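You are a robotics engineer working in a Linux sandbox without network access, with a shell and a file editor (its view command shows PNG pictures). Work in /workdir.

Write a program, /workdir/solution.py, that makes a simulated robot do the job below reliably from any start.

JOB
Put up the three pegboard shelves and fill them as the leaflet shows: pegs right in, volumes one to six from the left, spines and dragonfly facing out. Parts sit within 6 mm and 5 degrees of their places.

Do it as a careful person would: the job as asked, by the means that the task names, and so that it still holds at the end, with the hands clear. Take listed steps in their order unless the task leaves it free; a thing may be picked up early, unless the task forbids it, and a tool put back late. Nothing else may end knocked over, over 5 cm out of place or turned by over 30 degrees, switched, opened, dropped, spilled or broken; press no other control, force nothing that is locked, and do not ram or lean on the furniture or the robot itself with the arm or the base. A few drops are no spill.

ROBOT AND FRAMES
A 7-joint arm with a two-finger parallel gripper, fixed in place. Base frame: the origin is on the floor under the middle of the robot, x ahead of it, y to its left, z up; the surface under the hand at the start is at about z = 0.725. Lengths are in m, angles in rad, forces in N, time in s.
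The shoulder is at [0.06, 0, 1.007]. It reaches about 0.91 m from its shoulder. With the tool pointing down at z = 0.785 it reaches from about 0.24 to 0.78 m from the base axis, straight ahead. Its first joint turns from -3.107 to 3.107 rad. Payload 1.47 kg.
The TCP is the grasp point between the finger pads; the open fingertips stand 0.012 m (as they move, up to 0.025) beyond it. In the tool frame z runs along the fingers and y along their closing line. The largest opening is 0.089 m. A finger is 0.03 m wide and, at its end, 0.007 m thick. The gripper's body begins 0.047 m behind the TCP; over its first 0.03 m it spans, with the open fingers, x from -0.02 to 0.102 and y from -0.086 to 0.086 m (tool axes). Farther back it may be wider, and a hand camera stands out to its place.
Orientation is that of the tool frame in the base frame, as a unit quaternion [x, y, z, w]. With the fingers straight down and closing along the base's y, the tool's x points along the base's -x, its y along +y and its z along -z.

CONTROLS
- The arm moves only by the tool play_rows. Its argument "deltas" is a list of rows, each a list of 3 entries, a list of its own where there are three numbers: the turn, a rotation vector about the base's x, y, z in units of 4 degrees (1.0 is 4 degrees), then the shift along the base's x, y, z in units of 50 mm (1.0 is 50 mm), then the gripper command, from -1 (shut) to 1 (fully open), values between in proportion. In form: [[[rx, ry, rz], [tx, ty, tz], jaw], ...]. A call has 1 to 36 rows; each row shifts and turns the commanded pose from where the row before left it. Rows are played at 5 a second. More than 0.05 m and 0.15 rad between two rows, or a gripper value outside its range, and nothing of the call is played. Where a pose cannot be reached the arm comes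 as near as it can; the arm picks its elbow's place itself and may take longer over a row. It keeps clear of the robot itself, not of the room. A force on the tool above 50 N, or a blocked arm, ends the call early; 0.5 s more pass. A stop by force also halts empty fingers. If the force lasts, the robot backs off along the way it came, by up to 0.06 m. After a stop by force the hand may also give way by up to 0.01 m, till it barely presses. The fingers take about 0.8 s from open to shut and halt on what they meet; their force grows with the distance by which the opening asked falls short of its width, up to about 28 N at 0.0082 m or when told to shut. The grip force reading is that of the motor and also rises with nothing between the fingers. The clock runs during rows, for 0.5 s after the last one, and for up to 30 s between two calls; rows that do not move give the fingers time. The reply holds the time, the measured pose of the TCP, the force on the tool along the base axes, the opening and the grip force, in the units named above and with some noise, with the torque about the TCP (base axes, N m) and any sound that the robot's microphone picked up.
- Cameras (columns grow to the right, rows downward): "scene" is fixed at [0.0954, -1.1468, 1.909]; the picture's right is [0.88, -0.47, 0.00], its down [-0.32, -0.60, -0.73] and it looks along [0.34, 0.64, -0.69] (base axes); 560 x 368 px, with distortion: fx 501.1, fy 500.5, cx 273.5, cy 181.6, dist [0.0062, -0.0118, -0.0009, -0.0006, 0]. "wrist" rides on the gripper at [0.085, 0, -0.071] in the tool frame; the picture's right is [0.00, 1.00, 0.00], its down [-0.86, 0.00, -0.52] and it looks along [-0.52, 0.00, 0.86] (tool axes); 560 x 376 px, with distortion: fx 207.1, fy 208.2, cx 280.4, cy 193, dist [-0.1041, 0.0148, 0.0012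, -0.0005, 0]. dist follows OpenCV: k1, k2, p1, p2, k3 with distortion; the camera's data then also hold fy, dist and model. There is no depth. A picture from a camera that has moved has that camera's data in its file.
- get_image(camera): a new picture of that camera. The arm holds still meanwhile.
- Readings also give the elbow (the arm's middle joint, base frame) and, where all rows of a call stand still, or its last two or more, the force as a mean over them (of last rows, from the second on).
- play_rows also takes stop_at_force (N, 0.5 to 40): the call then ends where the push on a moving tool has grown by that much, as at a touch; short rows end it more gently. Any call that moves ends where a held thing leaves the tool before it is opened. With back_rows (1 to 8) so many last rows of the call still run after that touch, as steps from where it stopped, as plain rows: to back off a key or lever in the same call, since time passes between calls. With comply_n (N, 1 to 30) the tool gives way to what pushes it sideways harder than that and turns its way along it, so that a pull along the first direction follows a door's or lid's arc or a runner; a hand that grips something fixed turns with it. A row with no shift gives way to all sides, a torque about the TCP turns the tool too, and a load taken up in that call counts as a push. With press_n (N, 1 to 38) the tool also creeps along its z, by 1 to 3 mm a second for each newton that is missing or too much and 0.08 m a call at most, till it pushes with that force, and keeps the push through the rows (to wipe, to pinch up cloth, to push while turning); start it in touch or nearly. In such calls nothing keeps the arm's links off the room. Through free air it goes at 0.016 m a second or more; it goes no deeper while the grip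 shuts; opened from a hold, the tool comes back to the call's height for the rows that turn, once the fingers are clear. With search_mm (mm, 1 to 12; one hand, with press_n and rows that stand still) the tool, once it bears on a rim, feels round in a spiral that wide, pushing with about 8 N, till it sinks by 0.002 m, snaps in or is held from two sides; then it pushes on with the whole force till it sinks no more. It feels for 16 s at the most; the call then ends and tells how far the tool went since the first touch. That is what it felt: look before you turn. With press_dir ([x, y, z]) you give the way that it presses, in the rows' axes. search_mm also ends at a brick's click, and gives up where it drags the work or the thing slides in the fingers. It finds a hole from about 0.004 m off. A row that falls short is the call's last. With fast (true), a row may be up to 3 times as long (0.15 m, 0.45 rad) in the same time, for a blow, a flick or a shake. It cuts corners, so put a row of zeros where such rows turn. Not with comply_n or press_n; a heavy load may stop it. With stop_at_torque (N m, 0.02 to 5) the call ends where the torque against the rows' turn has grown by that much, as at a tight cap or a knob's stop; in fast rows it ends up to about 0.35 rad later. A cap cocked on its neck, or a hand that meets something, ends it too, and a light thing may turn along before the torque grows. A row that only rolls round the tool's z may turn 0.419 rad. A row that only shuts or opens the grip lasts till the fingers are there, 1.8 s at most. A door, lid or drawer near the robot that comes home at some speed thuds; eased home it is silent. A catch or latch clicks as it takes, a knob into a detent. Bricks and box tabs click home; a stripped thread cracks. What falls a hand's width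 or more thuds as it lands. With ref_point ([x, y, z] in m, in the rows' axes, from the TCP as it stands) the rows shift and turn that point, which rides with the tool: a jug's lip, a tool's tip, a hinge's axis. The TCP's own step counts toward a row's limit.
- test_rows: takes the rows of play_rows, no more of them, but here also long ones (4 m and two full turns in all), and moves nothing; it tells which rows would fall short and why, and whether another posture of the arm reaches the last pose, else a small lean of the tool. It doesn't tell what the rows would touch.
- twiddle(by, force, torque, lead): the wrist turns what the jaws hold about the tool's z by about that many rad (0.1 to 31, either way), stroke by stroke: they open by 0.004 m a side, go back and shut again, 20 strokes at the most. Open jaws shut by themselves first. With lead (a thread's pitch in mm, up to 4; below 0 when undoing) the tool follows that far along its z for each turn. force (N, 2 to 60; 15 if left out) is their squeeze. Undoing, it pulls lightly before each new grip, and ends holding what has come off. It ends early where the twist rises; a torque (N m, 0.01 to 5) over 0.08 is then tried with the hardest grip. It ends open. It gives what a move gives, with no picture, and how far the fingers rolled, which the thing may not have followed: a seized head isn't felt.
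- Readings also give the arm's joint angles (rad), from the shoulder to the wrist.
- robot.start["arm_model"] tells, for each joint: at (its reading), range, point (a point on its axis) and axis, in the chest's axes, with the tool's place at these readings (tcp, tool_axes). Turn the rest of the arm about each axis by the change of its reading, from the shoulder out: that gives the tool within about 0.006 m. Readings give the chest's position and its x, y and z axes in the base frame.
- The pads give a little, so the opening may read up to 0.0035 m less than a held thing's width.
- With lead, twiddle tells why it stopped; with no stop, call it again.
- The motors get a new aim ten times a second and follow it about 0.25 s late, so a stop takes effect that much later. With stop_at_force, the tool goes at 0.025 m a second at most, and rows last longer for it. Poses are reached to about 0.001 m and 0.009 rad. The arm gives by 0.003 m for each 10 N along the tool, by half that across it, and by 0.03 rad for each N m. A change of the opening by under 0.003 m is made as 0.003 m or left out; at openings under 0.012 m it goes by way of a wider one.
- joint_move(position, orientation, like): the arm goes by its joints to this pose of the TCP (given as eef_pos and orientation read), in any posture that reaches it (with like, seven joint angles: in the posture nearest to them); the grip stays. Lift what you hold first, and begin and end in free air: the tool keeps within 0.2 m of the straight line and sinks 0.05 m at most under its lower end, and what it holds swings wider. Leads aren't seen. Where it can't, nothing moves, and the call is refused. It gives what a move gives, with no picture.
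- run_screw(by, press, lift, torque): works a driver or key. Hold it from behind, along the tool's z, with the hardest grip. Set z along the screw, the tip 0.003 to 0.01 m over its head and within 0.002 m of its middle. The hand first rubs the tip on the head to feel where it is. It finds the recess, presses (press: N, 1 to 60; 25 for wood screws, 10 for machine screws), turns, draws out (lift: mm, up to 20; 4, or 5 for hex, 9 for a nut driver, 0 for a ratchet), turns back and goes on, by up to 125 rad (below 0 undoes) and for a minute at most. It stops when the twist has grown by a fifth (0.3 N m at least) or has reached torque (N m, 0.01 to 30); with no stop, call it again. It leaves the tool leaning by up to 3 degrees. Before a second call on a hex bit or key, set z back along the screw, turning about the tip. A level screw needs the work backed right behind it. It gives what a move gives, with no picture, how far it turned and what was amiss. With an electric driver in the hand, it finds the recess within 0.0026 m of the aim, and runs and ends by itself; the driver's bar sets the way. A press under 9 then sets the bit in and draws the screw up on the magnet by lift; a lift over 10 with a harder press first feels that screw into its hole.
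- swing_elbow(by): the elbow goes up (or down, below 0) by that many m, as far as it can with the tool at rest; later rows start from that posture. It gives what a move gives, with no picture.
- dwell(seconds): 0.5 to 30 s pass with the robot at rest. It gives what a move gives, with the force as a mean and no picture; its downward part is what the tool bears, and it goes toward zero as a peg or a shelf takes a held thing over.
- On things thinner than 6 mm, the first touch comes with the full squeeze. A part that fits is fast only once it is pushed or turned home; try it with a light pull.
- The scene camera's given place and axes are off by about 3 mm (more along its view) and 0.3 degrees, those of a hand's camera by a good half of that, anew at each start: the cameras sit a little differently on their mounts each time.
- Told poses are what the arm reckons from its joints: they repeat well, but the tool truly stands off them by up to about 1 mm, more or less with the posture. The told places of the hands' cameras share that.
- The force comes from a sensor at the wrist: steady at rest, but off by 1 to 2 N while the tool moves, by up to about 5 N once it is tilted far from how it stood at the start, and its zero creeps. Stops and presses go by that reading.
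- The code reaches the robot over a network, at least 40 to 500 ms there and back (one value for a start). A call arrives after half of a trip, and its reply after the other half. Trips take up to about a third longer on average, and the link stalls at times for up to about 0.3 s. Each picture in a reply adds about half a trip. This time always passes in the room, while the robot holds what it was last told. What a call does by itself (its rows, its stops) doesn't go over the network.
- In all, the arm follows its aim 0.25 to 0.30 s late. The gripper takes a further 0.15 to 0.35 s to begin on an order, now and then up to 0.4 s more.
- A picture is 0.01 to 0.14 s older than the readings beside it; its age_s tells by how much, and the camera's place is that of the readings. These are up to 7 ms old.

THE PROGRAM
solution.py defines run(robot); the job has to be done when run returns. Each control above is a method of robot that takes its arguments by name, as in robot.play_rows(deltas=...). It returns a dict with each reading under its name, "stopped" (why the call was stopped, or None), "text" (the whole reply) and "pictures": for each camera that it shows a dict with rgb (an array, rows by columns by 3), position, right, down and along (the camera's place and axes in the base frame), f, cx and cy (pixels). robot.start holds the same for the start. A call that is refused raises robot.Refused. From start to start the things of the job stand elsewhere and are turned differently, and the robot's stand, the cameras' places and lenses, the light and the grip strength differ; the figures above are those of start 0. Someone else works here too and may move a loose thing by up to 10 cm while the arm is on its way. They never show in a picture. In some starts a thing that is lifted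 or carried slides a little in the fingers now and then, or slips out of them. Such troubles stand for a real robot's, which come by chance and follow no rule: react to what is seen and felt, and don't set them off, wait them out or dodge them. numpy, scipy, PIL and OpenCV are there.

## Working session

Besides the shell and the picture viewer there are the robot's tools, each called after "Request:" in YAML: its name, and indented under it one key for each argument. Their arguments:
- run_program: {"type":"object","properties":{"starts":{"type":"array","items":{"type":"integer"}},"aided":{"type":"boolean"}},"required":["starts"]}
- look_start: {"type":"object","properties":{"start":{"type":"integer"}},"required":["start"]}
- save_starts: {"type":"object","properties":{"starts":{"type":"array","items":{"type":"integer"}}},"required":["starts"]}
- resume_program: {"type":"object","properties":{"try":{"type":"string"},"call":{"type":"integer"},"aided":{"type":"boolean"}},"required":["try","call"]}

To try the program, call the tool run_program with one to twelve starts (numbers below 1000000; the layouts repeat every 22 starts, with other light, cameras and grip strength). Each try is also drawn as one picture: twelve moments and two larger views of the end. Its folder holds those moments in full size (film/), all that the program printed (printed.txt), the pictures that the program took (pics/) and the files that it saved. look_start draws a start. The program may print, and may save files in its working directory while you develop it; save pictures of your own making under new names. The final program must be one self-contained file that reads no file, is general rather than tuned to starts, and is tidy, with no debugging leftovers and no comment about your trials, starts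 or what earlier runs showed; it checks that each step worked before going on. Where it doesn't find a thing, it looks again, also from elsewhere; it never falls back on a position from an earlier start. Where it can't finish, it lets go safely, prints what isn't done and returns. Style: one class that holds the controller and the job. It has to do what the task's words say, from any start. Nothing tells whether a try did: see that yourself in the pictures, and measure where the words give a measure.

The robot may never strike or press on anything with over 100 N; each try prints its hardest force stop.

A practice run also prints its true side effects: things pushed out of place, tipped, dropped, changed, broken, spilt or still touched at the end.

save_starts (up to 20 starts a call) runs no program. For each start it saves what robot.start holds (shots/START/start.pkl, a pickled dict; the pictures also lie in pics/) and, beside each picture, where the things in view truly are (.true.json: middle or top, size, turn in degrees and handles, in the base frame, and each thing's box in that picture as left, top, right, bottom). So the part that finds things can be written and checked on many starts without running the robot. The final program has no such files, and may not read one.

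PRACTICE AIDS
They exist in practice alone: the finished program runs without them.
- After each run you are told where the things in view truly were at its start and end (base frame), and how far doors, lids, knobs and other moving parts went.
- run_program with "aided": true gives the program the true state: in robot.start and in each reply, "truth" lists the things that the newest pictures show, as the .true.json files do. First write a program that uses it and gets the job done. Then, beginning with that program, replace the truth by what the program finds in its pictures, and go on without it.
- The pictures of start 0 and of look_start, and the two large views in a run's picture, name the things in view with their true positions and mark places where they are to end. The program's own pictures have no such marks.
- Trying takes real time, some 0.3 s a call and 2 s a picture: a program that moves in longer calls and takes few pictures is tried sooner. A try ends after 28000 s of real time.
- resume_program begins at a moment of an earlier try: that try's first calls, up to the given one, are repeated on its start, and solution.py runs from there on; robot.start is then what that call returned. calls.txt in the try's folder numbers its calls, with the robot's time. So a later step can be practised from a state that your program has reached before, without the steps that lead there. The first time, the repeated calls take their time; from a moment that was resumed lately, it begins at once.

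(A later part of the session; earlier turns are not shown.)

```bash
cd /workdir; cat src/f_slide.py src/g_check.py
```

```text
    # ------------------------------------------- things that cannot be pinched

    def shelves(self):
        return [thing for thing in self.things if thing.kind.endswith('board') and thing.placed]

    def floor_under(self, point):
        """The top of the shelf over which a point lies, or else of the table."""
        for shelf in self.shelves():
            offset = carried(inverse(shelf.T), point)
            if offset[2] > 0 and (np.abs(offset) < shelf.shape.half + 0.01)[:2].all():
                return shelf.T @ shift(z=0.008)
        return self.board

    @staticmethod
    def upper_face(thing):
        """The direction in a slab's frame that points up as it lies on a face; None if it does not."""
        up = np.eye(3)[thing.shape.half.argmin()]
        rise = thing.T[2, :3] @ up
        return up * np.sign(rise) if thing.kind in SLABS and abs(rise) > 0.85 else None

    def levelled(self, thing, floor):
        """The pose that a lying slab takes once it is off whatever props it up; other things keep theirs."""
        up, local = self.upper_face(thing), inverse(floor) @ thing.T
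        if up is None:
            return thing.T
        local[:3] = np.c_[attitude(-local[:3, :3] @ up)[:3, :3] @ local[:3, :3], (*local[:2, 3], thing.shape.half.min())]
        return floor @ local

    def plan_take(self, thing):
        """One of the easier picks of a thing that pass all their checks, or None."""
        world, effort = self.world(thing), 0
        for pick in sorted(self.picks(thing, False), key=self.price):
            while pick.checks and None not in pick.blockers:
                effort += len(pick.checks) == 1
                pick.checks.pop(0)(thing, pick, world)
            if None not in pick.blockers or effort > 15:
                return None if None in pick.blockers else pick
        return None

    def berths(self, thing, level, floor):
        """Where a thing could be taken up.

        That is anywhere near by, but a slab too wide to pinch needs a rim over its floor's front edge, or a kerb.
        """
        half, up, found = thing.shape.half, self.upper_face(thing), []
        if up is None or np.median(half) < OPENING / 2:
            steps = np.vstack([circle(radius, 8) for radius in ((0.04, 0.08, 0.13) if floor is self.board else (0.025,))])
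            return [Record(T=self.on_board(level, x, y), cost=10 * x, planner=self.plan_take) for x, y in steps
                    if carried(inverse(self.board), level[:3, 3])[0] + x > TABLE_EDGE + 0.04]
        edges = ([shift(TABLE_EDGE, y) for y in np.arange(-0.56, 0.42, 0.06)] if floor is self.board
                 else [shift(-0.0525, carried(inverse(floor), level[:3, 3])[1])])
        for ahead in np.vstack([np.eye(3), -np.eye(3)]):
            length, frame = half @ np.abs(ahead), np.eye(4)
            if ahead @ up or length > 0.07:
                continue
            frame[:3, :3] = ahead, np.cross(up, ahead), up
            fee = sum(fee / 3 for fee, stances in STOPOVERS.get(thing.kind, {}).items() for down in stances if down @ ahead > 0)
            poses = [floor @ edge @ shift(max(length - 0.036, 0.016), 0, half.min()) @ frame for edge in edges]
            found += [Record(T=T, cost=fee, planner=self.plan_take) for T in poses if np.linalg.norm(T[:2, 3]) > 0.3]
            if floor is self.board:
                found += [Record(T=floor @ kerb @ shift(-length - 0.007, 0, half.min() - 0.008) @ frame, cost=fee + 5,
                                 planner=self.plan_tip) for kerb in KERBS]
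        return found

    @staticmethod
    def wiggled(start, goal):
        """The way of a drag. Friction turns a thing only while it slides, so a sharp turn is made in small loops."""
        way = twist_between(start, goal)
        loops = np.ceil(abs(way[5]) / (6 * DEG) - np.linalg.norm(way[:3]) / 0.04 - 0.5)
        phases = np.arange(1, 12 * loops) / 12
        radii = 0.01 * np.minimum(1, 2 * np.minimum(phases, loops - phases))
        return [moved(twisted(start, way * phase / loops), radius * np.cos(2 * np.pi * phase), radius * np.sin(2 * np.pi * phase))
                for phase, radius in zip(phases, radii)] + [goal]

    def plan_leg(self, thing, motion, world):
        """A path on which the fingertips, pressed on a thing's top, move it along its floor by a motion."""
        options, lying = [Record(blockers={None}, cost=0.0)], self.upper_face(thing) is not None
        way, opening = twist_between(thing.T, motion @ thing.T), SPREAD * lying
        bearing = np.arctan2(*(thing.T[:2, 3] + way[:2] / 2)[::-1]) - way[5] / 2
        rim = (thing.shape.half / (np.abs(self.board[:3, 0] @ thing.T[:3, :3]) + 1e-9)).min() - 0.012
        for out, (tilt, roll) in itertools.product((0, rim / 2, rim)[:1 + 2 * lying], DRAG_LEANS):
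            at, point = slant(tilt * DEG, bearing) @ turn(EZ * roll * DEG), thing.T[:3, 3] - out * self.board[:3, 0]
            point[2] += 0.2 - 0.3 * sight(point + 0.2 * EZ, point[None] - 0.1 * EZ, posed(thing.T, thing.shape.box))[0]
            at[:3, 3] = point - at[:3, :3] @ (-0.0155 * np.sign(tilt) * np.cos(roll * DEG), 0, 0.025 - 0.08 * opening)
            path = [moved(at @ shift(z=-0.13), z=0.02), moved(at, z=0.02), at, motion @ at]
            path += [motion @ T for T in path[1::-1]]
            touched, near = self.hand_clash(path[:3] + self.wiggled(*path[2:4]) + path[4:], opening, world)
            options.append(Record(path=path, opening=opening, motion=motion, blockers=touched,
                                  cost=0.3 * near + tilt / 40 + 60 * out))
            if None not in touched:
                self.check_arm(thing, options[-1], world)
                if self.price(options[-1]) < 2:
                    break
        return min(options, key=self.price)

    def plan_drag(self, thing):
        """The first leg of the best route, straight or with one bend, on which a thing can be dragged to a berth."""
        floor, world = self.floor_under(thing.T[:3, 3]), self.world(thing)
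        level = self.levelled(thing, floor)
        need = self.leeway(posed(np.array([thing.T, level]), thing.shape.box), world, 0.012)
        need[:len(self.fixed)] = np.minimum(need[:len(self.fixed)], -0.004)
        bends = [twisted(level, self.random.normal(0, spread, 6) * (1, 1, 0, 0, 0, 6))
                 for spread in np.geomspace(0.025, 0.25, 70 * (floor is self.board))]
        bends = [Record(T=T) for T in bends if carried(inverse(floor), T[:3, 3])[0] > TABLE_EDGE + 0.07]

        def span(A, B):
            return np.linalg.norm(twist_between(A, B).reshape(2, 3), axis=1) @ (10, 1.5)

        def met(A, B):
            return self.judge(posed(self.swept([A, B]), thing.shape.box), world, need)[0]

        routes = [(span(level, bend.T) + span(bend.T, berth.T) + berth.cost + (bend is not berth), bend, berth)
                  for berth in self.berths(thing, level, floor) for bend in [berth] + bends]
        best, least = None, 60
        for cost, bend, berth in sorted(routes, key=lambda route: route[0]):
            if cost + getattr(berth, 'fee', 3) > least:
                continue
            if not hasattr(bend, 'met'):
                bend.met = met(thing.T, bend.T @ inverse(level) @ thing.T)
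            route = Record(cost=cost, blockers=bend.met if None in bend.met else bend.met | met(bend.T, berth.T))
            if bend is not berth and None not in route.blockers:
                hand = [shift(T[:3, 3] + 0.035 * EZ) @ slant(0, np.arctan2(T[1, 3], T[0, 3])) for T in (bend.T, berth.T)]
                route.blockers |= self.hand_clash(hand, 0.05, world)[0] - {None}
            if self.price(route) + getattr(berth, 'fee', 3) > least:
                continue
            if not hasattr(berth, 'fee'):
                onward = self.imagining(thing, berth.T, berth.planner)
                berth.fee = self.price(onward) / 2 if onward else np.inf
            if not hasattr(bend, 'leg') and berth.fee < least:
                way = twist_between(level, bend.T)
                length = max(np.linalg.norm(way[:3]), 0.2 * abs(way[5]))
                share = 1 if length < 0.09 else min(0.25 / length, 1 - 0.03 / length * (bend is berth))
                bend.leg = self.plan_leg(thing, twisted(level, way * share) @ inverse(level), world)
            if berth.fee < least and self.price(route, bend.leg) + berth.fee < least:
                least = self.price(route, bend.leg) + berth.fee
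                best = Record(**vars(bend.leg) | {'blockers': route.blockers | bend.leg.blockers}, act=self.drag,
                              room=posed(self.swept([level, bend.T, berth.T], 0.03), thing.shape.box))
                self.log('route', round(least, 1), carried(inverse(floor), np.array([level[:3, 3], bend.T[:3, 3], berth.T[:3, 3]]))[:, :2].round(3).tolist(), berth.planner.__name__, best.blockers)  #D
        return best

    def plan_shove(self, thing):
        """The path on which the fingertips push a lying slab off what props it up, toward the robot; or None."""
        world, level, box, options = self.world(thing), self.levelled(thing, self.board), thing.shape.box, []
        if self.shelved(thing, thing.T) or thing.T[2, 3] < level[2, 3] + 0.004:
            return None
        need = np.minimum(self.leeway(posed(thing.T, box), world, 0.0), -0.002) - 0.002
        for axis in np.vstack([np.eye(3), -np.eye(3)]):
            way, rim = level[:3, :3] @ axis, carried(thing.T, (self.upper_face(thing) - axis) * thing.shape.half)
            ends = [moved(level, way * travel) for travel in np.arange(0.02, 0.24, 0.005) if way @ self.board[:3, 0] < -0.5]
            T = next((T for T in ends if box_gaps(posed(T, box), self.fixed[1:]).min() > 0.006), None)
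            if T is None:
                continue
            travel = (T - level)[:3, 3]
            met = self.judge(posed(self.swept([thing.T, moved(thing.T, travel)]), box), world, need)[0]
            for height, (tilt, roll) in itertools.product(TABLE + SHOVE_HEIGHTS, DRAG_LEANS[:4]):
                at = slant(tilt * DEG, np.arctan2(-way[1], -way[0])) @ turn(EZ * roll * DEG)
                at[:3, 3] = np.r_[rim[:2], height] - at[:3, :3] @ (-0.0155 * np.cos(roll * DEG), 0, 0.022)
                behind, end = moved(at, -way * (0.013 + (rim[2] - height) * np.tan(tilt * DEG))), moved(at, travel)
                path = [moved(behind @ shift(z=-0.13), z=0.03), moved(behind, z=rim[2] - height + 0.012), behind, end,
                        moved(end, 0.13 * EZ - 0.01 * way)]
                touched, near = self.hand_clash(path, SPREAD, world)
                if height < rim[2] - 0.008 and None not in touched | met:
                    options.append(Record(path=path, T=T, room=posed(self.swept([level, T], 0.03), box), act=self.shove,
                                          blockers=touched | met, cost=0.3 * near + tilt / 40 + 10 * np.linalg.norm(travel)))
                    self.check_arm(thing, options[-1], world)
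        return min((option for option in options if None not in option.blockers), key=self.price, default=None)

    def plan_tip(self, thing):
        """The path on which the shut fingertips tip up a slab that lies against a kerb; None if there is none."""
        world, half, options = self.world(thing), thing.shape.half, []
        for kerb, out in itertools.product(KERBS, (0.008, 0.016, 0.024)) if self.upper_face(thing) is not None else ():
            x, y, z = carried(inverse(self.board @ kerb), thing.T[:3, 3])
            kerb = self.board @ kerb @ shift(y=y)
            axes = kerb[:3, :3].T @ thing.T[:3, :3]
            length = 2 * half[np.abs(axes[0]).argmax()]
            if np.abs(axes[0]).max() < 0.98 or abs(x + length / 2 + 0.01) > 0.013 or abs(y) > 0.025 or z > half.min() - 0.005:
                continue
            flat, poses, arc = shift(-length / 2, 0, half.min() - 0.008), [], []
            flat[:3, :3] = axes.round()
            for angle in np.linspace(0, 89.3, 7) * DEG:
                frame = kerb @ turn(EY * angle)
                at = turn(kerb[:3, 1] * (0.45 * angle - 30 * DEG)) @ slant(0, heading(self.board) + np.pi)
                tip = at[:3, :3] @ (0, 0.007 * np.sign(at[:3, 1] @ kerb[:3, 0]), 0.025)
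                at[:3, 3] = carried(frame, np.array([-length, 0, 0.006])) - out * self.board[:3, 0] - tip
                poses.append(frame @ flat)
                arc.append(Record(T=at, way=frame[:3, 0]))
            behind = moved(arc[0].T, kerb[:3, 0] * (x + length / 2 - 0.01))
            path = [moved(behind, z=0.14), moved(behind, z=0.03), behind] + [step.T for step in arc] + [moved(at, z=0.05)]
            touched, near = self.hand_clash(path, 0.0, world)
            touched |= self.judge(posed(shift(z=0.003) @ np.array(poses), thing.shape.box), world, -0.002)[0]
            options.append(Record(path=path, arc=arc, T=poses[-1], room=posed(np.array(poses), thing.shape.box),
                                  act=self.tip_up, blockers=touched, cost=0.3 * near + 100 * out))
            if None not in touched:
                self.check_arm(thing, options[-1], world)
        return min((option for option in options if None not in option.blockers), key=self.price, default=None)
    # ----------------------------------------------------------- checks by eye

    @staticmethod
    def lose(thing, T):
        """Notes that a thing has to be looked for, and near which pose."""
        thing.T, thing.last, thing.placed, thing.movable = None, T, False, False

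    def refit(self, thing, views, reach=0.008, angle=5 * DEG, T=None):
        """Fits a thing anew on its support, near where it is thought to be."""
        T = thing.T if T is None else T
        is_round = SYMMETRY.get(thing.kind, 1) > 2 and T[2, 2] > 0.99
        fit = self.fit(thing.shape.edges, T, views, self.world(thing).boxes[1:],
                       self.flat_moves(reach, 0 if is_round else angle))
        self.log('refit', thing.name, len(views), reach, (twist_between(T, fit.T) * ([1000] * 3 + [57.3] * 3)).round(1), round(fit.score, 2), round(fit.count), self.truly(fit.T, thing))  #D
        return fit

    def confirm(self, thing, views):
        """Refits a thing; false if the newest view does not show it at about that pose."""
        fit = self.refit(thing, views, 0.011)
        close, wide = (self.refit(thing, views[-1:], *span, fit.T) for span in ((0.002, DEG), (0.022, 12 * DEG)))
        if close.score < min(0.22, 0.004 * close.count) or wide.score > close.score + 0.15:
            return False
        thing.T = fit.T
        return True

    def views_of(self, point, distance, sides, bearing=None):
        """Pictures of a point from each side (degrees round it and from above), or as near to that as the arm gets."""
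        bearing, views = np.arctan2(point[1], point[0]) if bearing is None else bearing, []
        for side, slope in sides:
            for share, lower, more in ((1, 0, 0), (1, 15, 0.03), (0.5, 0, 0.05), (0.5, 25, 0.08)):
                yaw = bearing + side * share * DEG
                eye = point - slant((slope + lower) * DEG, yaw)[:3, 2] * (distance + more)
                view = self.look_from(eye, slope + lower + 20, yaw / DEG)
                if view:
                    views.append(view)
                    break
        return views

    def misplacement(self, thing):
        """The shift and turn of a thing from its place, along the pegboard's axes."""
        return (twist_between(thing.goal, thing.T).reshape(2, 3) @ self.board[:3, :3]).ravel()

    def fault(self, thing):
        """How much of the tolerance a thing's misplacement uses up."""
        miss = self.misplacement(thing)
        return max(np.linalg.norm(miss[:3]) / 0.006, np.linalg.norm(miss[3:]) / (5 * DEG))

    def inspect(self, thing):
        """Measures a thing at the pegboard from two sides, and notes whether it is in its place."""
        middle = thing.T[:3, 3]
        views = self.views_of(middle, 0.2 + 0.3 * thing.shape.half.max(), ((-18, 30), (18, 30)), heading(self.board))
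        if views and not self.confirm(thing, views):
            self.lose(thing, thing.T)
            raise RuntimeError(f'the {thing.name} does not stand where it was left')
        thing.placed = self.fault(thing) < min(0.55 + 0.1 * thing.tries, 0.95)
        self.log('INSPECT', thing.name, (self.misplacement(thing) * ([1000] * 3 + [57.3] * 3)).round(1), thing.placed, self.truly(thing.goal, thing))  #D

    def fingers(self):
        return posed(self.T, hand_boxes(self.width + 0.003)[:6])

    def finger_play(self):
        """The small twists of a held thing that come of the fingers' give."""
        pad, (across, closing, along) = carried(self.T, PAD * EZ), self.T[:3, :3].T
        return np.array([np.r_[closing * 0.0005, 0, 0, 0]] + [
            np.r_[np.cross(axis, carried(self.T, self.held.grip[:3, 3]) - pad), axis] * 0.5 * DEG for axis in (across, along)])

    def learn_grip(self):
        """Finds where the thing just gripped sits along the pads, and notes the edges that it shows there."""
        thing, closing, self.held_edges = self.held, self.T[:3, 1], None
        if thing.kind == 'plant':
            return
        views, edges, T = [self.look()], thing.shape.edges, self.T @ thing.grip
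        ends = edges[np.abs(edges[:, 3:6] @ T[:3, :3].T @ closing) > 0.7]
        level = np.r_[unit(np.cross(closing, EZ)), 0, 0, 0][None]
        close, wide = (self.fit(ends, T, views, self.fingers(), level * reach) for reach in (0.002, 0.012))
        if wide.score > max(0.3, close.score + 0.08):
            T = wide.T
        elif close.score > 0.2:
            T = close.T
        self.log('learn', thing.name, (twist_between(self.T @ thing.grip, T)[:3] * 1000).round(1), round(close.score, 2), round(wide.score, 2), self.truly(T, thing))  #D
        thing.grip, self.held_down = inverse(self.T) @ T, -self.T[2, :3]
        moves = np.pad(self.T[:3, :3].T * 0.002, ((0, 0), (0, 3)))
        shown = self.fit(edges, T, views, self.fingers(), moves, self.finger_play()).T
        peaks = self.edge_peaks(edges, shown, views[0], self.fingers(), 0.003)
        if peaks:
            value = peaks.value * np.exp(-0.5 * (peaks.place / 1.5) ** 2)
            place = np.take_along_axis(peaks.place, value.argmax(1)[:, None], 1)
            edges = edges.copy()
            edges[peaks.index, :3] += (peaks.pull * place / (peaks.pull ** 2).sum(1, keepdims=True)) @ shown[:3, :3]
            edges[:, :3] = carried(inverse(T) @ shown, edges[:, :3])
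            self.held_edges = np.delete(edges, peaks.index[value.max(1) < 0.15], 0)

    def slid_pose(self, views, down):
        """Where views that share the tool's pose show the held thing, if clearly not where it was; else None.

        Its weight can only make it slide down and swing toward hanging.
        """
        T, pad = self.T @ self.held.grip, carried(self.T, PAD * EZ)
        arm = T[:3, 3] - pad
        closing = self.T[:3, 1] * (1 if np.cross(arm, down) @ self.T[:3, 1] > 0 else -1)
        hanging = np.arctan2(np.cross(arm, down) @ closing, arm @ down)

        def fit_from(slide, swing, scale):
            seed = shift(pad + down * slide) @ turn(closing * swing * DEG) @ shift(-pad) @ T
            moves = np.array([np.r_[down * 0.007, 0, 0, 0], np.r_[np.cross(down, closing) * (0.001 + 0.15 * slide), 0, 0, 0],
                              np.r_[np.cross(closing, seed[:3, 3] - pad), closing] * 7 * DEG])
            fit = self.fit(self.held_edges, seed, views, self.fingers(), moves * scale, self.finger_play())
            change = twist_between(T, fit.T).reshape(2, 3)
            swung = change[1] @ closing
            fit.T = twisted(T, np.r_[change[0] - closing * (change[0] @ closing), closing * swung])
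            slid = carried(fit.T @ inverse(T), pad) - pad
            odd = np.linalg.norm(slid - down * max(slid @ down, 0)) - 0.2 * np.linalg.norm(slid)
            fit.merit = (fit.score - np.linalg.norm(slid) - 0.1 * abs(swung) - 100 * max(odd - 0.0015, 0)
                         - max(-swung - 0.1, 0) * min(np.linalg.norm(np.cross(arm, down)) / 0.01, 1))
            return fit

        still = fit_from(0, 0, 0.1)
        far = still.score < 0.35
        swings = [swing for swing in (0, -12, 12, -25, 25, 38, 51, 64)[:5 + 3 * far] if swing * DEG < max(hanging, 0.2) + 0.3]
        best = max((fit_from(slide, swing, 1) for slide in (0.004, 0.016, 0.028, 0.04, 0.052)[:3 + 2 * far]
                    for swing in swings), key=lambda fit: fit.merit)
        self.log('SLID' if best.merit > max(still.score + 0.06, 0.3) else 'grip', self.held.name, len(views), round(still.score, 2), round(best.score, 2), (twist_between(T, best.T) * ([1000] * 3 + [57.3] * 3)).round(), self.truly(T, self.held))  #D
        return best.T if best.merit > max(still.score + 0.06, 0.3) else None

    def follow_grip(self):
        """Looks whether the held thing has slid down or swung between the pads, and corrects its grip.

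        A slide counts only if it also shows before another background.
        """
        if self.held_edges is None:
            return
        first, here = self.look(), self.T
        down, self.held_down = unit((self.held_down - here[2, :3]) * (1, 0, 1)), -here[2, :3]
        if self.slid_pose([first], here[:3, :3] @ down) is None:
            return
        self.rise(0.04)
        self.check_load()
        first.T, second = self.T @ inverse(here) @ first.T, self.look()
        newest, both = (self.slid_pose(views, self.T[:3, :3] @ down) for views in ([second], [first, second]))
        if newest is not None:
            agreed = both is not None and np.linalg.norm(twist_between(newest, both) * (1, 1, 1, 0.06, 0.06, 0.06)) < 0.008
            self.held.grip = inverse(self.T) @ (both if agreed else newest)
        self.creep(here)
```

```bash
cd /workdir; cat src/h_handle.py src/j_job.py src/y_dev.py src/z_tail.py
```

```text
    # ---------------------------------------------------------------- handling

    def depth(self, A, B):
        """How far pose B lies beyond pose A toward the pegboard."""
        return (B[:3, 3] - A[:3, 3]) @ self.board[:3, 0]

    def check_load(self):
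        """Raises if what was held has left the fingers."""
        thing = self.held
        if thing and (self.width < self.held_width - 0.006 or 'left the tool' in (self.stopped or '')):
            self.play([self.row()] * 6)
            self.held_width = self.width
            if self.width < 0.006:
                self.held = None
                self.lose(thing, self.T @ thing.grip)
                raise RuntimeError(f'the {thing.name} slipped out of the fingers')

    def carry(self, *path, **options):
        arrived, reason = self.move(*path, **options), self.stopped
        self.check_load()
        if not arrived:
            raise RuntimeError(f'a move was {reason}')

    def feel(self, goal, force, step):
        """Moves toward a pose until the tool meets something; tells whether it did."""
        touched = not self.move(goal, step=step, stop_at_force=force) or np.linalg.norm((goal - self.T)[:3, 3]) > 0.004
        if touched and not self.stopped: self.log('SHORT', self.reply['text'][:400].replace('\n', ' '))  #D
        self.check_load()
        return touched

    def creep(self, goal):
        """Goes slowly to a pose that is close to other things; backs off and raises if the tool meets one."""
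        start = self.T
        if self.feel(goal, 13, 0.005):
            self.doubt = self.T[:3, 3]
            self.carry(start, step=0.02)
            raise RuntimeError('something stood in the way')

    def sight_pick(self, thing, pick):
        """Goes down to just before a pick, with a look at the thing from afar and from near."""
        views = []
        for _ in range(2):
            views.append(self.look())
            if not self.confirm(thing, views):
                self.move(pick.path[0])
                self.lose(thing, thing.T)
                raise RuntimeError(f'the {thing.name} is not where it was')
            near = self.pick_ways(thing, pick)[1][1]
            if len(views) == 1:
                self.creep(near)
            self.arrive(near)
        if thing.kind.endswith('board') and abs(thing.T[2, 2]) < 0.5:
            fits = [self.refit(thing, views, 0.002, DEG, thing.T @ turn(EX * angle)) for angle in (0, np.pi)]
            if fits[1].score > fits[0].score + 0.02:
                thing.T = fits[1].T
                self.move(pick.path[0])
                raise RuntimeError(f'the grooves of the {thing.name} are on its other face')

    def scoop(self, thing, pick, entry, at):
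        """Brings the lower finger up to a slab's rim and lifts that in an arc, if the pick asks for it."""
        under = entry @ shift(y=np.sign(entry[2, 1]) * (pick.opening - pick.width) / 2)
        chord = (at - under)[:3, 3]
        bulge = entry[:3, 2] * (chord @ chord) / (16 * thing.shape.half.max())
        return np.allclose(entry, at, atol=0.002) or self.glide([under, moved(under, chord / 2 - bulge), at], 0.005)

    def pick_up(self, thing, plan):
        pick, self.planned = plan.pick, plan.q
        self.go_to_start(plan.path, thing)
        self.set_jaws(pick.opening)
        self.sight_pick(thing, pick)
        loaded, (far, near, entry) = self.pick_ways(thing, pick)
        at = loaded[2]
        if not self.feel(entry, 8, 0.005) and self.arrive(entry) and self.scoop(thing, pick, entry, at):
            self.set_jaws(0)
            self.play([self.row()] * 2)
        if self.jaw > -1 or abs(self.width - pick.hold.width + 0.001) > 0.005:
            self.set_jaws(pick.opening)
            self.move(near, far)
            self.doubt = at[:3, 3]
            raise RuntimeError(f'the fingers did not get hold of the {thing.name}')
        thing.grip, thing.last = inverse(pick.hold.T), self.squared(thing.T, pick)
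        thing.grip[[0, 2], 3] = (inverse(self.T) @ at @ thing.grip)[[0, 2], 3]
        self.held, self.held_width, thing.pinched, thing.placed, thing.movable = thing, self.width, self.width, False, True
        self.learn_grip()
        self.carry(loaded[1], step=0.012)
        self.carry(loaded[0])

    def lower(self, at):
        """Lowers the load until it stands, which is early if it has slid down unseen."""
        above = moved(at, z=0.006)
        if self.feel(above, 7, 0.003):
            return self.T[2, 3] - at[2, 3] < 0.03
        self.arrive(above)
        return self.feel(moved(at, z=-0.012), 5, 0.001)

    def seat_peg(self, at):
        """Feeds the held peg into its hole, feeling round the hole's place where it meets the rim."""
        for y, z in PECKS:
            self.arrive(self.on_board(at, -0.042, y, z - 0.001))
            self.feel(self.on_board(self.T, x=0.016), 6, 0.002)
            self.log('peck', y, z, 36 + 1000 * self.depth(at, self.T))  #D
            if self.depth(at, self.T) > -0.029:
                self.feel(self.on_board(self.T, x=self.depth(self.T, at) + 0.002), 14, 0.003)
                self.log('peg depth', 36 + 1000 * self.depth(at, self.T))  #D
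                return self.caught_sideways()
            self.move(self.on_board(self.T, x=-0.006))
        return False

    def caught_sideways(self):
        """Whether the held peg is in a hole, and has not just swung in the fingers."""
        middle = self.on_board(self.T, x=-0.004)
        self.carry(middle)
        caught = self.feel(self.on_board(middle, y=0.009), 5, 0.001)
        self.log('sideways', caught, (twist_between(middle, self.T)[:3] * 1000).round(1))  #D
        self.carry(middle)
        return caught

    def lay_board(self, at):
        """Lays the held board on its pegs and slides it back to the pegboard."""
        laid = self.lower(self.on_board(at, x=-0.005))
        if laid:
            self.feel(self.on_board(self.T, x=0.011), 7, 0.001)
        return laid

    def choose_place(self, thing, targets):
        """The first of the targets to which rows can take the thing as it now sits in the fingers, or None."""
        hold, world = Record(T=inverse(thing.grip), width=self.width), self.world()
        for target in self.suiting(hold, targets)[:40]:
            place = Record(**vars(target), hold=hold)
            self.check_place(thing, place, world)
            if not place.blockers and any(self.rows_cost(route + place.path, world) < 7 for route in itertools.islice(
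                    self.routes(self.T, place.path[0], self.airborne(), world), 3)):
                return place
        return None

    def approach(self, thing, place, targets):
        """Takes the held thing to just before a place, or before another of the targets if it slides on the way."""
        for stage in range(3 - place.spare):
            self.follow_grip()
            slid = np.linalg.norm(twist_between(inverse(place.hold.T), thing.grip) * (1, 1, 1, 0.06, 0.06, 0.06)) > 0.005
            if slid:
                if stage == 2:
                    self.carry(place.path[0])
                place = self.choose_place(thing, targets)
            if place is None or not place.spare and abs(self.width - thing.pinched) > 0.006:
                raise RuntimeError(f'the {thing.name} cannot be put there as it is held')
            loaded, empty = self.ways(thing, place.T, place.T @ inverse(thing.grip))
            if stage == 0 or slid:
                self.go_to_start(loaded + empty[1::-1])
            if not place.spare and (stage == 1 or stage == 2 and slid):
                self.creep(loaded[1])
        return place, loaded, empty

    def put_down(self, thing, place, targets):
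        """Takes the held thing to one of the targets and lets it go there."""
        place, (far, near, at), empty = self.approach(thing, place, targets)
        seat = {'peg': self.seat_peg, 'short board': self.lay_board, 'long board': self.lay_board}
        if place.spare:
            if not (self.feel(near, 13, 0.005) or self.lower(at) or self.stopped):
                self.feel(moved(at, z=-0.04), 5, 0.002)
        elif not seat.get(thing.kind, self.lower)(at):
            self.carry(near, far, step=0.02)
            raise RuntimeError(f'the {thing.name} did not come to rest as it should')
        miss = twist_between(place.T, self.T @ thing.grip)
        self.log('released off', (miss * ([1000] * 3 + [57.3] * 3)).round(1))  #D
        thing.T, thing.movable, self.held = twisted(place.T, miss * (1, 1, 0, 0, 0, 1)), place.spare, None
        self.set_jaws(self.release_width(thing, max(place.hold.width, self.width)))
        self.carry(moved(empty[1], z=max(miss[2], 0)), empty[0], step=0.02)
        if place.spare and (thing.unsure or abs(miss[2]) > 0.005 or not self.confirm(thing, [self.look()])):
            self.remeasure(thing)
            thing.unsure = thing.T[2, 2] < 0.99

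    def let_go(self, thing):
        """Lowers the load where it is until it rests on something, and opens the fingers."""
        self.feel(moved(self.T, z=TABLE - self.T[2, 3]), 8, 0.005)
        self.held = None
        self.lose(thing, self.T @ thing.grip)
        self.set_jaws(self.width + 0.02)
        self.move(self.T @ shift(z=-0.06), step=0.01)

    def drag(self, thing, plan):
        """Presses the fingertips on a thing and takes it along."""
        _, near, start, end = plan.path[:4]
        self.set_jaws(plan.opening)
        self.go_to_start(plan.path, thing)
        self.creep(near)
        self.arrive(near)
        if self.feel(moved(start, z=-0.014), 5, 0.002):
            self.glide(self.wiggled(self.T, moved(end, (self.T - start)[:3, 3])), 0.008, press_n=5, press_dir=[0, 0, -1])
            thing.T = twisted(plan.motion @ thing.T, twist_between(end, self.T) * (1, 1, 0, 0, 0, 0))
        self.carry(moved(self.T, z=0.02), step=0.008)
        self.carry(moved(self.T @ shift(z=-0.13)))
        self.remeasure(thing)

    def shove(self, thing, plan):
        """Sets the fingertips down behind a lying slab and pushes it along."""
        _, near, behind, end, away = plan.path
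        self.set_jaws(SPREAD)
        self.go_to_start(plan.path, thing)
        self.creep(near)
        self.creep(behind)
        self.feel(end, 12, 0.005)
        thing.T = moved(plan.T, (self.T - end)[:3, 3])
        self.carry(moved(away, (self.T - end)[:3, 3]), step=0.015)
        self.remeasure(thing)

    def tip_up(self, thing, plan):
        """Pushes a lying slab against a kerb and lifts its free end round that, until it stands."""
        arc = plan.arc
        self.set_jaws(0)
        self.go_to_start(plan.path, thing)
        self.creep(plan.path[1])
        self.creep(plan.path[2])
        self.arrive(plan.path[2])
        if self.feel(moved(arc[0].T, arc[0].way * 0.008), 6, 0.002):
            offset = arc[0].way * ((self.T - arc[0].T)[:3, 3] @ arc[0].way)
            for before, after in zip(arc, arc[1:]):
                deeper = ((self.T - before.T)[:3, 3] - offset) @ before.way
                self.glide([moved(after.T, offset + after.way * deeper)], 0.007, press_n=8,
                           press_dir=unit(before.way + after.way).tolist())
                self.log('tip', round(deeper * 1000, 1), (offset * 1000).round(1), self.force)  #D
            thing.T = moved(plan.T, offset)
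        self.carry(moved(self.T, z=0.01), step=0.001)
        self.carry(raised(moved(self.T, z=0.03), plan.path[0][2, 3]))
        self.remeasure(thing)

    def push(self, thing, T, way):
        """Pushes a thing along one of the pegboard's axes to a pose; false if the fingertips cannot get at it."""
        push = self.plan_push(thing, T, way)
        if push.blockers and None not in push.blockers:
            self.clear_way([push])
            push = self.plan_push(thing, T, way)
        if push.blockers:
            return False
        far, near, at = push.path
        along = self.board[:3, :3] @ way
        self.set_jaws(0)
        self.go_to_start(push.path)
        self.creep(near)
        self.arrive(near)
        beyond = 0.012 if thing.kind == 'peg' else 0.0015 * (abs((T - thing.T)[:3, 3] @ along) < 0.006)
        touched = self.feel(moved(at, along * beyond), 12, 0.003)
        short = (at - self.T)[:3, 3] @ along
        self.log('pushed', thing.name, (twist_between(at, self.T) * ([1000] * 3 + [57.3] * 3)).round(1))  #D
        thing.T = moved(thing.T, along * ((T - thing.T)[:3, 3] @ along - max(short, 0)))
        self.carry(moved(self.T, -along * 0.015), far)
        if thing.kind == 'peg':
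            thing.placed = touched and short < 0.004
            if not touched:
                self.lose(thing, thing.T)
                raise RuntimeError(f'the {thing.name} is not in its hole')
        return True
    # --------------------------------------------------------------------- job

    def named(self, name):
        return next(thing for thing in self.things if thing.name == name)

    def clear_way(self, options, waiting=(), keep_free=()):
        """Sets aside whatever stands in the options' paths; gives the names of what could not be moved."""
        keep_free = (*keep_free, self.room_for(*options))
        return {name for name in sorted(set().union(*(option.blockers for option in options)))
                if not self.set_aside(self.named(name), waiting=waiting, keep_free=keep_free)}

    def transfer(self, thing, planner, waiting=(), keep_free=(), plan=None):
        """Clears the way for a plan and carries it out; false if the planner has none that can be cleared."""
        stuck = set(waiting)
        for _ in range(8):
            self.stuck = stuck
            plan, self.stuck = plan or planner(), set()
            self.log('plan', thing.name, plan and (plan.blockers, round(float(plan.cost), 1), plan.place.T[:2, 3].round(3).tolist(), 'aside' * plan.place.spare, (twist_between(np.eye(4), plan.pick.lean)[3:] / DEG).round().tolist(), plan.pick.style, plan.place.T[2, :3].round().tolist(), round(float(plan.pick.opening - plan.pick.hold.width), 3), (plan.pick.hold.T[:3, 3] * 1000).round().tolist(), plan.pick.path[2][:3, 2].round(2).tolist()))  #D
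            if plan is None:
                break
            if not plan.blockers:
                self.checkpoint(thing.name)  #D
                self.pick_up(thing, plan)
                self.put_down(thing, plan.place, plan.targets)
                return True
            stuck |= self.clear_way([plan], (*waiting, thing.name), keep_free)
            plan = None
        return False

    def set_aside(self, thing, for_regrip=False, waiting=(), keep_free=()):
        """Stands a thing on a free spot, and first whatever is in the way of that."""
        for _ in range(8):
            if self.transfer(thing, lambda: self.plan_aside(thing, for_regrip, keep_free), waiting, keep_free):
                return True
            if thing.T[2, 2] > 0.99 and not thing.unsure or not self.work_loose(thing, waiting, keep_free):
                break
        return False

    def work_loose(self, thing, waiting, keep_free):
        """Tips up, shoves or drags a fallen thing that cannot be pinched; false if none of these can be done."""
        stuck = set(waiting)
        for _ in range(6):
            self.stuck = stuck
            plan, self.stuck = self.plan_tip(thing) or self.plan_shove(thing) or self.plan_drag(thing), set()
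            self.log('loose', thing.name, plan and plan.act.__name__, plan and (plan.blockers, round(plan.cost, 1)))  #D
            if plan is None:
                break
            if not plan.blockers:
                self.checkpoint('loose ' + thing.name)  #D
                self.planned, thing.unsure = plan.q, True
                plan.act(thing, plan)
                return True
            stuck |= self.clear_way([plan], (*waiting, thing.name), (*keep_free, plan.room))
        return False

    def bring(self, thing):
        """Takes a thing toward its place: straight there, or to a free spot where it can be taken better."""
        plan = self.plan_final(thing)
        if plan and thing.movable and len(plan.pick.blockers - plan.place.blockers) > 1:
            regrip = self.plan_aside(thing, True)
            if regrip and not regrip.blockers:
                return self.transfer(thing, None, plan=regrip)
        return (plan and self.transfer(thing, lambda: self.plan_final(thing), plan=plan)) or self.set_aside(thing, True)

    def nudge(self, thing):
        """Pushes a thing that stands near its place toward it; false if that is not the way to correct it."""
        miss = self.misplacement(thing)
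        x, y, z = miss[:3]
        if (thing.kind in ('frame', 'vase', 'plant') or not -0.05 < x < 0.005 or abs(z) > 0.005
                or abs(y) > (0.035 if thing.kind in STANDOFFS else 0.005) or np.linalg.norm(miss[3:]) > 12 * DEG):
            return False
        if (thing.kind in STANDOFFS and abs(y) > (0.003 if x > -0.004 else 0.0045)
                and self.push(thing, self.on_board(thing.goal, x=x), -np.sign(y) * EY)):
            return True
        return (x < -0.002 or thing.kind == 'peg') and self.push(thing, self.on_board(thing.goal, y=y), EX)

    def advance(self, thing):
        """Does the next thing that brings a part nearer to its place, and looks at the outcome."""
        near = self.fault(thing) < 1
        if not (self.nudge(thing) or self.bring(thing) or near):
            self.doubt, thing.setbacks = thing.T[:3, 3], thing.setbacks + 5
            raise RuntimeError(f'there is no way to take the {thing.name} to its place')
        thing.tries += near
        if thing.kind != 'peg' and self.shelved(thing, thing.T):
            self.inspect(thing)

    def supposing(self, things, planner):
        """What a planner makes of the room with the things already in their places."""
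        bare = self.fixed
        self.fixed = np.concatenate([bare] + [posed(thing.goal, thing.shape.box) for thing in things])
        plan, self.fixed = planner(), bare
        return plan

    def clear_shelf_room(self):
        """Moves away what stands where the shelves will be, or so near that it could not be reached later."""
        parts = [thing for thing in self.things if thing.kind in HOLDERS]
        room = np.concatenate([posed(part.goal, part.shape.box) for part in parts if part.kind != 'peg'])
        room[:, 3, 2] = 0.3
        for thing in self.things:
            gap = box_gaps(posed(thing.T, thing.shape.box), room, 0.15).min() if thing.movable else 1
            if gap < 0.04 or gap < 0.15 and not self.supposing(parts, lambda: self.plan_aside(thing)):
                self.set_aside(thing)

    def free_long_board(self):
        """Stands the long board aside if the pegs would shut it off."""
        board, pegs = self.named('long board'), [thing for thing in self.things if thing.kind == 'peg']
        plan = self.supposing(pegs, lambda: self.plan_final(board))
        self.log('free long board', plan and (plan.blockers, plan.cost))  #D
        if plan is None or plan.cost - 10 * len(plan.blockers) > 8:
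            plans = [self.plan_final(peg) for peg in pegs if not peg.placed and peg.T is not None]
            self.set_aside(board, for_regrip=True, keep_free=[self.room_for(plan) for plan in plans if plan])

    def park(self, thing):
        """Puts the held thing on a free spot near by, in whatever stance it can; a peg goes back where it was."""
        T = self.T @ thing.grip
        hanging = self.free_spots(thing, attitude(-T[2, :3]), dict.fromkeys(range(0, 360, 45), 0), count=4)
        for spots in ([Record(T=thing.last, cost=0.0, spare=True)] * (thing.kind == 'peg'),
                      *(spots for _, spots in self.spare_targets(thing)), hanging):
            spots.sort(key=lambda spot: spot.cost + 5 * np.linalg.norm((spot.T - T)[:2, 3]))
            place = self.choose_place(thing, spots)
            if place:
                return self.put_down(thing, place, spots)
        raise RuntimeError(f'there is no free spot for the {thing.name}')

    def review(self):
        """Looks at each shelf once more; whatever is no longer in its place has to be done again."""
        self.set_jaws(OPENING)
        for shelf in self.shelves():
            load = [thing for thing in self.things if thing.kind not in HOLDERS and thing.placed
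                    and np.allclose(self.floor_under(thing.T[:3, 3]), shelf.T @ shift(z=0.008))]
            views = self.views_of(shelf.T[:3, 3] + 0.06 * EZ, 0.25, ((-25, 25), (25, 25)), heading(self.board))
            for thing in load if views else ():
                fit = self.refit(thing, views)
                if fit.count > 100 and fit.score < 0.25:
                    self.lose(thing, thing.T)
                elif np.linalg.norm((fit.T - thing.T)[:3, 3]) > 0.002 or self.fault(thing) > 0.8:
                    self.inspect(thing)

    def step(self):
        """Does the most urgent piece of work; false if there is none left."""
        open_things = [thing for thing in self.things if not thing.placed and thing.setbacks < SETBACKS]
        given_up = any(thing.kind in HOLDERS and not thing.placed and thing.setbacks >= SETBACKS for thing in self.things)
        lost = [thing for thing in open_things if thing.T is None]
        if self.held:
            self.parkings += 1
            (self.park if self.parkings < 5 else self.let_go)(self.held)
            return True
        doubt, self.doubt, self.parkings = self.doubt, None, 0
        if given_up or not open_things:
            return False
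        thing = (lost + open_things)[0]
        thing.setbacks += 1
        if lost:
            self.seek(thing)
        elif doubt is not None:
            self.look_over(self.haunts(doubt)[0][0])
        else:
            for later in itertools.takewhile(lambda other: other is not thing, self.things[::-1]):
                later.movable |= later.kind not in HOLDERS
            if thing.name == 'peg 1':
                self.clear_shelf_room()
            if thing.name == 'peg 5' and not self.shelved(thing, thing.T) and not self.named('long board').movable:
                self.free_long_board()
            self.advance(thing)
        return True

    def attempt(self, action):
        """Runs an action. After a setback it says what happened, gets the hand into free air and gives true."""
        try:
            return action()
        except (RuntimeError, self.robot.Refused) as trouble:
            print(trouble)
            self.log('TROUBLE', trouble)  #D
            if self.T[2, 3] < TABLE + 0.25:
                self.rise(0.04)
            return True

    def work(self):
        """Does the job, looks it over, mends what needs it, and withdraws the hand."""
        for _ in range(3):
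            if self.board is None:
                self.attempt(self.survey)
        for _ in range(3):
            while self.attempt(self.step):
                pass
            self.attempt(self.review)
            if all(thing.placed for thing in self.things):
                break
        self.attempt(lambda: self.go_to_start([shift(0.4, 0, 1.16) @ slant(30 * DEG)]))
        done = [thing.name for thing in self.things if thing.placed]
        undone = [name for name, *_ in LEAFLET if name not in done]
        print('Not done: ' + ', '.join(undone) if undone else 'All parts are in their places.')
    def log(self, *words):  #D
        with open('log.txt', 'a') as file:  #D
            r = self.reply  #D
            if words[0] in ('play', 'swing'):  #D
                print('   ', r['time_s'], *words, r['eef_pos'], r['joint angles'], 'F', r['wrist_force'], 'w', r['gripper_width'], r['gripper_force'], r['stopped'] or '', file=file)  #D
            else:  #D
                print(r['time_s'], *words, file=file)  #D
#D
    def checkpoint(self, label):  #D
        import pickle  #D
        state = {k: v for k, v in self.__dict__.items() if k not in ('robot', 'masks', 'reply', 'last_view', 'truth')}  #D
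        with open('states.pkl', 'ab') as file:  #D
            pickle.dump((self.reply['time_s'], label, state), file)  #D
        self.log('CHECKPOINT', label)  #D
#D
    def truly(self, T, thing):  #D
        word = {'book': 'volume', 'short board': 'short', 'long board': 'long', 'plant': 'succul'}.get(thing.kind, thing.kind)  #D
        things = [t for t in getattr(self, 'truth', None) or [] if word in t['name']]  #D
        if not things:  #D
            return ''  #D
        t = min(things, key=lambda t: np.linalg.norm(np.array(t['centre']) - T[:3, 3]))  #D
        return 'truth %s %s yaw %s tilt %s' % (t['name'][:5], ((np.array(t['centre']) - T[:3, 3]) * 1000).round(1), round((t['yaw'] - heading(T) / DEG + 45) % 90 - 45), t.get('tilt'))  #D
#D
    def audit(self):  #D
        import pickle  #D
        with open('truths.pkl', 'ab') as file:  #D
            pickle.dump((self.reply['time_s'], self.width, self.truth), file)  #D
        known = [(t, self.T @ t.grip if t is self.held else t.T) for t in self.things if t.T is not None]  #D
        seen = self.__dict__.setdefault('audited', set())  #D
        for t in self.truth or []:  #D
            word = {'book': 'volume', 'short board': 'short', 'long board': 'long', 'plant': 'succul'}  #D
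            same = [(k, T) for k, T in known if word.get(k.kind, k.kind) in t['name']] or known  #D
            if same:  #D
                k, T = min(same, key=lambda e: np.linalg.norm(np.array(t['centre']) - e[1][:3, 3]))  #D
                off = ((np.array(t['centre']) - T[:3, 3]) * 1000).round()  #D
                key = (t['name'], tuple(np.round(t['centre'], 2)))  #D
                if np.linalg.norm(off) > (3.5 if k is self.held else 6) and key not in seen:  #D
                    seen.add(key)  #D
                    self.log('AUDIT', t['name'], t['centre'], t['yaw'], t.get('tilt'), 'nearest', k.name, off, 'HELD' * (k is self.held))  #D


def run(robot):
    np.set_printoptions(suppress=True, linewidth=200)  #D
    ShelfJob(robot).work()
```

```bash
cd /workdir; cat dev.py t_state.py build.py; cat t_plan.py | head -120; cat ev.sh; ls runs | tail -30; ls runs/030_start0 runs/030_start0/pics | head -20
```

```text
import glob,json,numpy as np,cv2,importlib.util,sys,os,pickle,warnings
from types import SimpleNamespace as Record
import viz
DY={}
for d,l in {0:(0,1,14,19,21),.05:(2,4,7,9,13),-.05:(5,6,8,10,11,12,15,16,18),-.1:(3,17,20)}.items():
    for s in l: DY[s]=d
def source():
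    parts=sorted(glob.glob('/workdir/src/[a-z]_*.py'))
    return ''.join(open(p).read()+('\n\n' if p.endswith('a_head.py') else '' if 'z_' in p or p==parts[-2] else '\n') for p in parts)
def load():
    open(f'/workdir/tmp/core{os.getpid()}.tmp','w').write(source()); os.replace(f'/workdir/tmp/core{os.getpid()}.tmp','/workdir/tmp/core.py')
    spec=importlib.util.spec_from_file_location('core','/workdir/tmp/core.py'); m=importlib.util.module_from_spec(spec); spec.loader.exec_module(m); return m
C=load()
CAM=np.eye(4); a=np.radians(31.2); CAM[:3,:3]=np.array([[0,1,0],[-np.cos(a),0,-np.sin(a)],[-np.sin(a),0,np.cos(a)]]).T; CAM[:3,3]=[0.0845,0,-0.0706]
def job(start=0):
    st=pickle.load(open(f'/workdir/shots/{start%22}/start.pkl','rb'))
    j=C.ShelfJob(Record(start=st)); j.log=lambda *a:None
    return j
def view(j,f,width=0.0889):
    p=viz.load(f); told=np.eye(4); told[:3]=np.array([p[k] for k in ('right','down','along','position')]).T
    j.T=told@C.inverse(CAM); j.width=width
    v=j.view_from(p); v.rgb=p['rgb']; v.file=f
    return v
def draw(j,v,items,k=2,screens=()):
    im=cv2.resize(v.rgb,None,fx=k,fy=k,interpolation=cv2.INTER_CUBIC)
    for edges,T,col in items:
        pk=j.edge_peaks(edges,T,v,screens,0.003)
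        if pk:
            for u in (j.project(v,pk.points)+0.5)*k-0.5: cv2.circle(im,(int(round(u[0])),int(round(u[1]))),1 if k>2 else 0,col,-1)
    return im
def truth(s):
    return json.load(open(f'/workdir/shots/{s%22}/pics/000_scene.true.json'))['things']
"""load(run, time) -> mock job at the checkpoint nearest that time"""
from t_fall import *
import collections,functools
@functools.lru_cache(None)
def states(run):
    S=[]
    with open(f'runs/{run}/states.pkl','rb') as f:
        while True:
            try: S.append(pickle.load(f))
            except EOFError: return S
def load(a):
    run,t=a.split(':'); run=run.replace('_','_start')
    t,label,st=min(states(run),key=lambda s:abs(s[0]-float(t))); st=copy.deepcopy(st)
    r=Mock(pickle.load(open(f"shots/{int(run.split('start')[1])%22}/start.pkl",'rb'))); j=K(r)
    for k in ('T','q','board','fixed','things'): setattr(j,k,st[k])
    r.bind(j); j.t0=time.process_time()
    for th in j.things:
        th.shape=C.KINDS[th.kind]; th.setbacks=0
    th=j.named(label.replace('loose ','').replace('sought ',''))
    print('==',a,label,(C.carried(C.inverse(j.board),th.T[:3,3])*1000).round(),th.T[2,:3].round(2))
    return j,th
if __name__=='__main__':
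  for a in sys.argv[1:]:
    j,th=load(a)
    try:
        for k in range(7):
            if not th.placed: j.advance(th)
        print('OK' if th.placed else 'FAILED',round(j.robot.t),round(time.process_time()-j.t0))
    except RuntimeError as e: print('FAILED',e,round(time.process_time()-j.t0))
import dev,sys,re
s=dev.source()
if len(sys.argv)>1 and sys.argv[1]=='final':
    s=''.join(l for l in s.splitlines(True) if not l.rstrip().endswith('#D'))
    s=re.sub(r'\n{4,}','\n\n\n',s)
elif len(sys.argv)>1: s+=open(sys.argv[1]).read()
compile(s,'solution.py','exec'); open('/workdir/solution.py','w').write(s); print(len(s.splitlines()),'lines')
from dev import *
import time,traceback
from scipy.spatial.transform import Rotation
np.set_printoptions(suppress=True,linewidth=200)
L=pickle.load(open('tmp/layouts.pkl','rb'))
class Mock:
    class Refused(Exception): pass
    def __init__(s,start): s.start=start; s.t=0; s.calls=0
    def bind(s,j): s.j=j; s.q=j.q.copy(); s.T=j.T.copy(); s.w=0.0889; s.want=s.keep=None
    def reply(s):
        s.calls+=1
        if s.calls>2500: raise SystemExit('FAILED endless')
        return {'time_s':round(s.t,1),'eef_pos':s.T[:3,3].round(4).tolist(),'orientation':Rotation.from_matrix(s.T[:3,:3]).as_quat().tolist(),'joint angles':s.q.round(3).tolist(),'wrist_force':[0,0,0],'gripper_width':s.w,'gripper_force':0,'stopped':None,'text':''}
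    def play_rows(s,deltas,**o):
        for r,t,jaw in deltas:
            s.T=C.twisted(s.T,np.r_[np.array(t)*.05,np.array(r)*4*C.DEG])
            q,ok=s.j.solve(s.T,s.q[None],6); s.q=q[0]
            if not ok[0]: print('   !! row fell short',s.T[:3,3].round(3))
            s.w=.0889*(jaw+1)/2
            if jaw>-1: s.keep=None
            if jaw==-1 and (s.want or s.keep): s.w=s.want or s.keep
            s.t+=.2
        s.t+=.7
        return s.reply()
    def joint_move(s,position,like,orientation):
        s.q=np.array(like); s.T=s.j.tool_of(s.q)[0]; s.t+=3
        return s.reply()
class J(C.ShelfJob):
    verbose=False
    def look(s): return None
    def truly(s,*a): return ''
    def checkpoint(s,l): pass
    def confirm(s,*a): return True
    def refit(s,thing,views,*a,**k): return Record(T=thing.T,score=1,count=200)
    def remeasure(s,thing): pass
    def learn_grip(s): s.held_edges=None; s.robot.want=None; s.robot.keep=s.width
    def look_from(s,*a):
        s.look=lambda:True
        return super().look_from(*a)
    def feel(s,goal,force,step):
        s.move(goal); return force not in (8,7,13)
    def lower(s,at): s.move(at); return True
    def lay_board(s,at): s.move(at); return True
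    def seat_peg(s,at): s.move(at); return True
    def swing(s,q):
        if s.held: print('!!jointmove',s.held.name)
        return super().swing(q)
    def pick_up(s,thing,plan):
        s.robot.want=plan.pick.hold.width; super().pick_up(thing,plan)
    def log(s,*w):
        if w[0] in('plan','TROUBLE','free long board','loose','route') or s.verbose and w[0] not in('play',): print(round(s.robot.t),round(time.process_time()-s.t0),*w)
    def survey(s):
        l=s.layout; s.board=B=l['board']
        B[2,3]=.725; s.things=[s.new_thing(*x) for x in C.LEAFLET]
        for t in s.things: t.T=l['things'][t.name]; t.movable=t.kind not in('peg','long board','short board')
        s.fixed=np.concatenate([C.posed(B,C.TABLE_TOP),C.OWN_BASE,C.posed(B,C.FURNITURE)]+[C.posed(t.T,C.HOLDERS[t.kind]) for t in s.things if not t.movable])
        for t in s.things:
            if t.kind=='short board' and t.T[1,2]>0: t.T=t.T@C.turn(C.EX*np.pi)
        s.things=[t for t in s.things if t.T is not None]
def make(n):
    r=Mock(pickle.load(open(f'shots/{n}/start.pkl','rb'))); j=J(r); r.bind(j); j.layout=L[n]; j.t0=time.process_time(); return j
if __name__=='__main__':
  for n in sys.argv[1:]:
    J.verbose=n.endswith('v'); n=int(n.rstrip('v'))
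    j=make(n); print('== layout',n)
    try: j.work(); print('OK' if all(t.placed for t in j.things) else 'FAILED',round(j.robot.t),j.robot.calls)
    except RuntimeError as e: print('FAILED',e,[f.name for f in traceback.extract_tb(e.__traceback__)])
#!/bin/bash
# ev.sh RUN t0 t1 [exclude-regex]: events without moves and refits
awk -v a=$2 -v b=$3 '$1+0>=a && $1+0<=b' runs/$1/log.txt | grep -v -E "^    |refit|CHECKPOINT|found|cover|${4:-zzz}" | sed -E 's/-?0\. /0 /g; s/\. / /g; s/\.\]/]/g; s/, / /g; s/  +/ /g; s/\[ /[/g; s/ \]/]/g; s/set\(\)/-/; s/False//; s/truth//; s/pocket volume//' | cut -c1-${5:-140}
023_start21
023_start6
023_start9
024_start2
024_start20
024_start6
024_start9
025_start0
025_start3
026_start0
027_start0
028_start0
029_start0
029_start100
029_start101
029_start102
029_start103
029_start104
030_start0
030_start105
030_start106
030_start107
030_start108
030_start109
030_start110
030_start111
030_start112
030_start113
030_start114
030_start115
runs/030_start0:
calls.txt
film
film.png
log.txt
pics
printed.txt
solution.py
states.pkl
truths.pkl

runs/030_start0/pics:
000_scene.json
000_scene.png
000_wrist.json
000_wrist.png
003_wrist.json
003_wrist.png
005_wrist.json
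005_wrist.png
```

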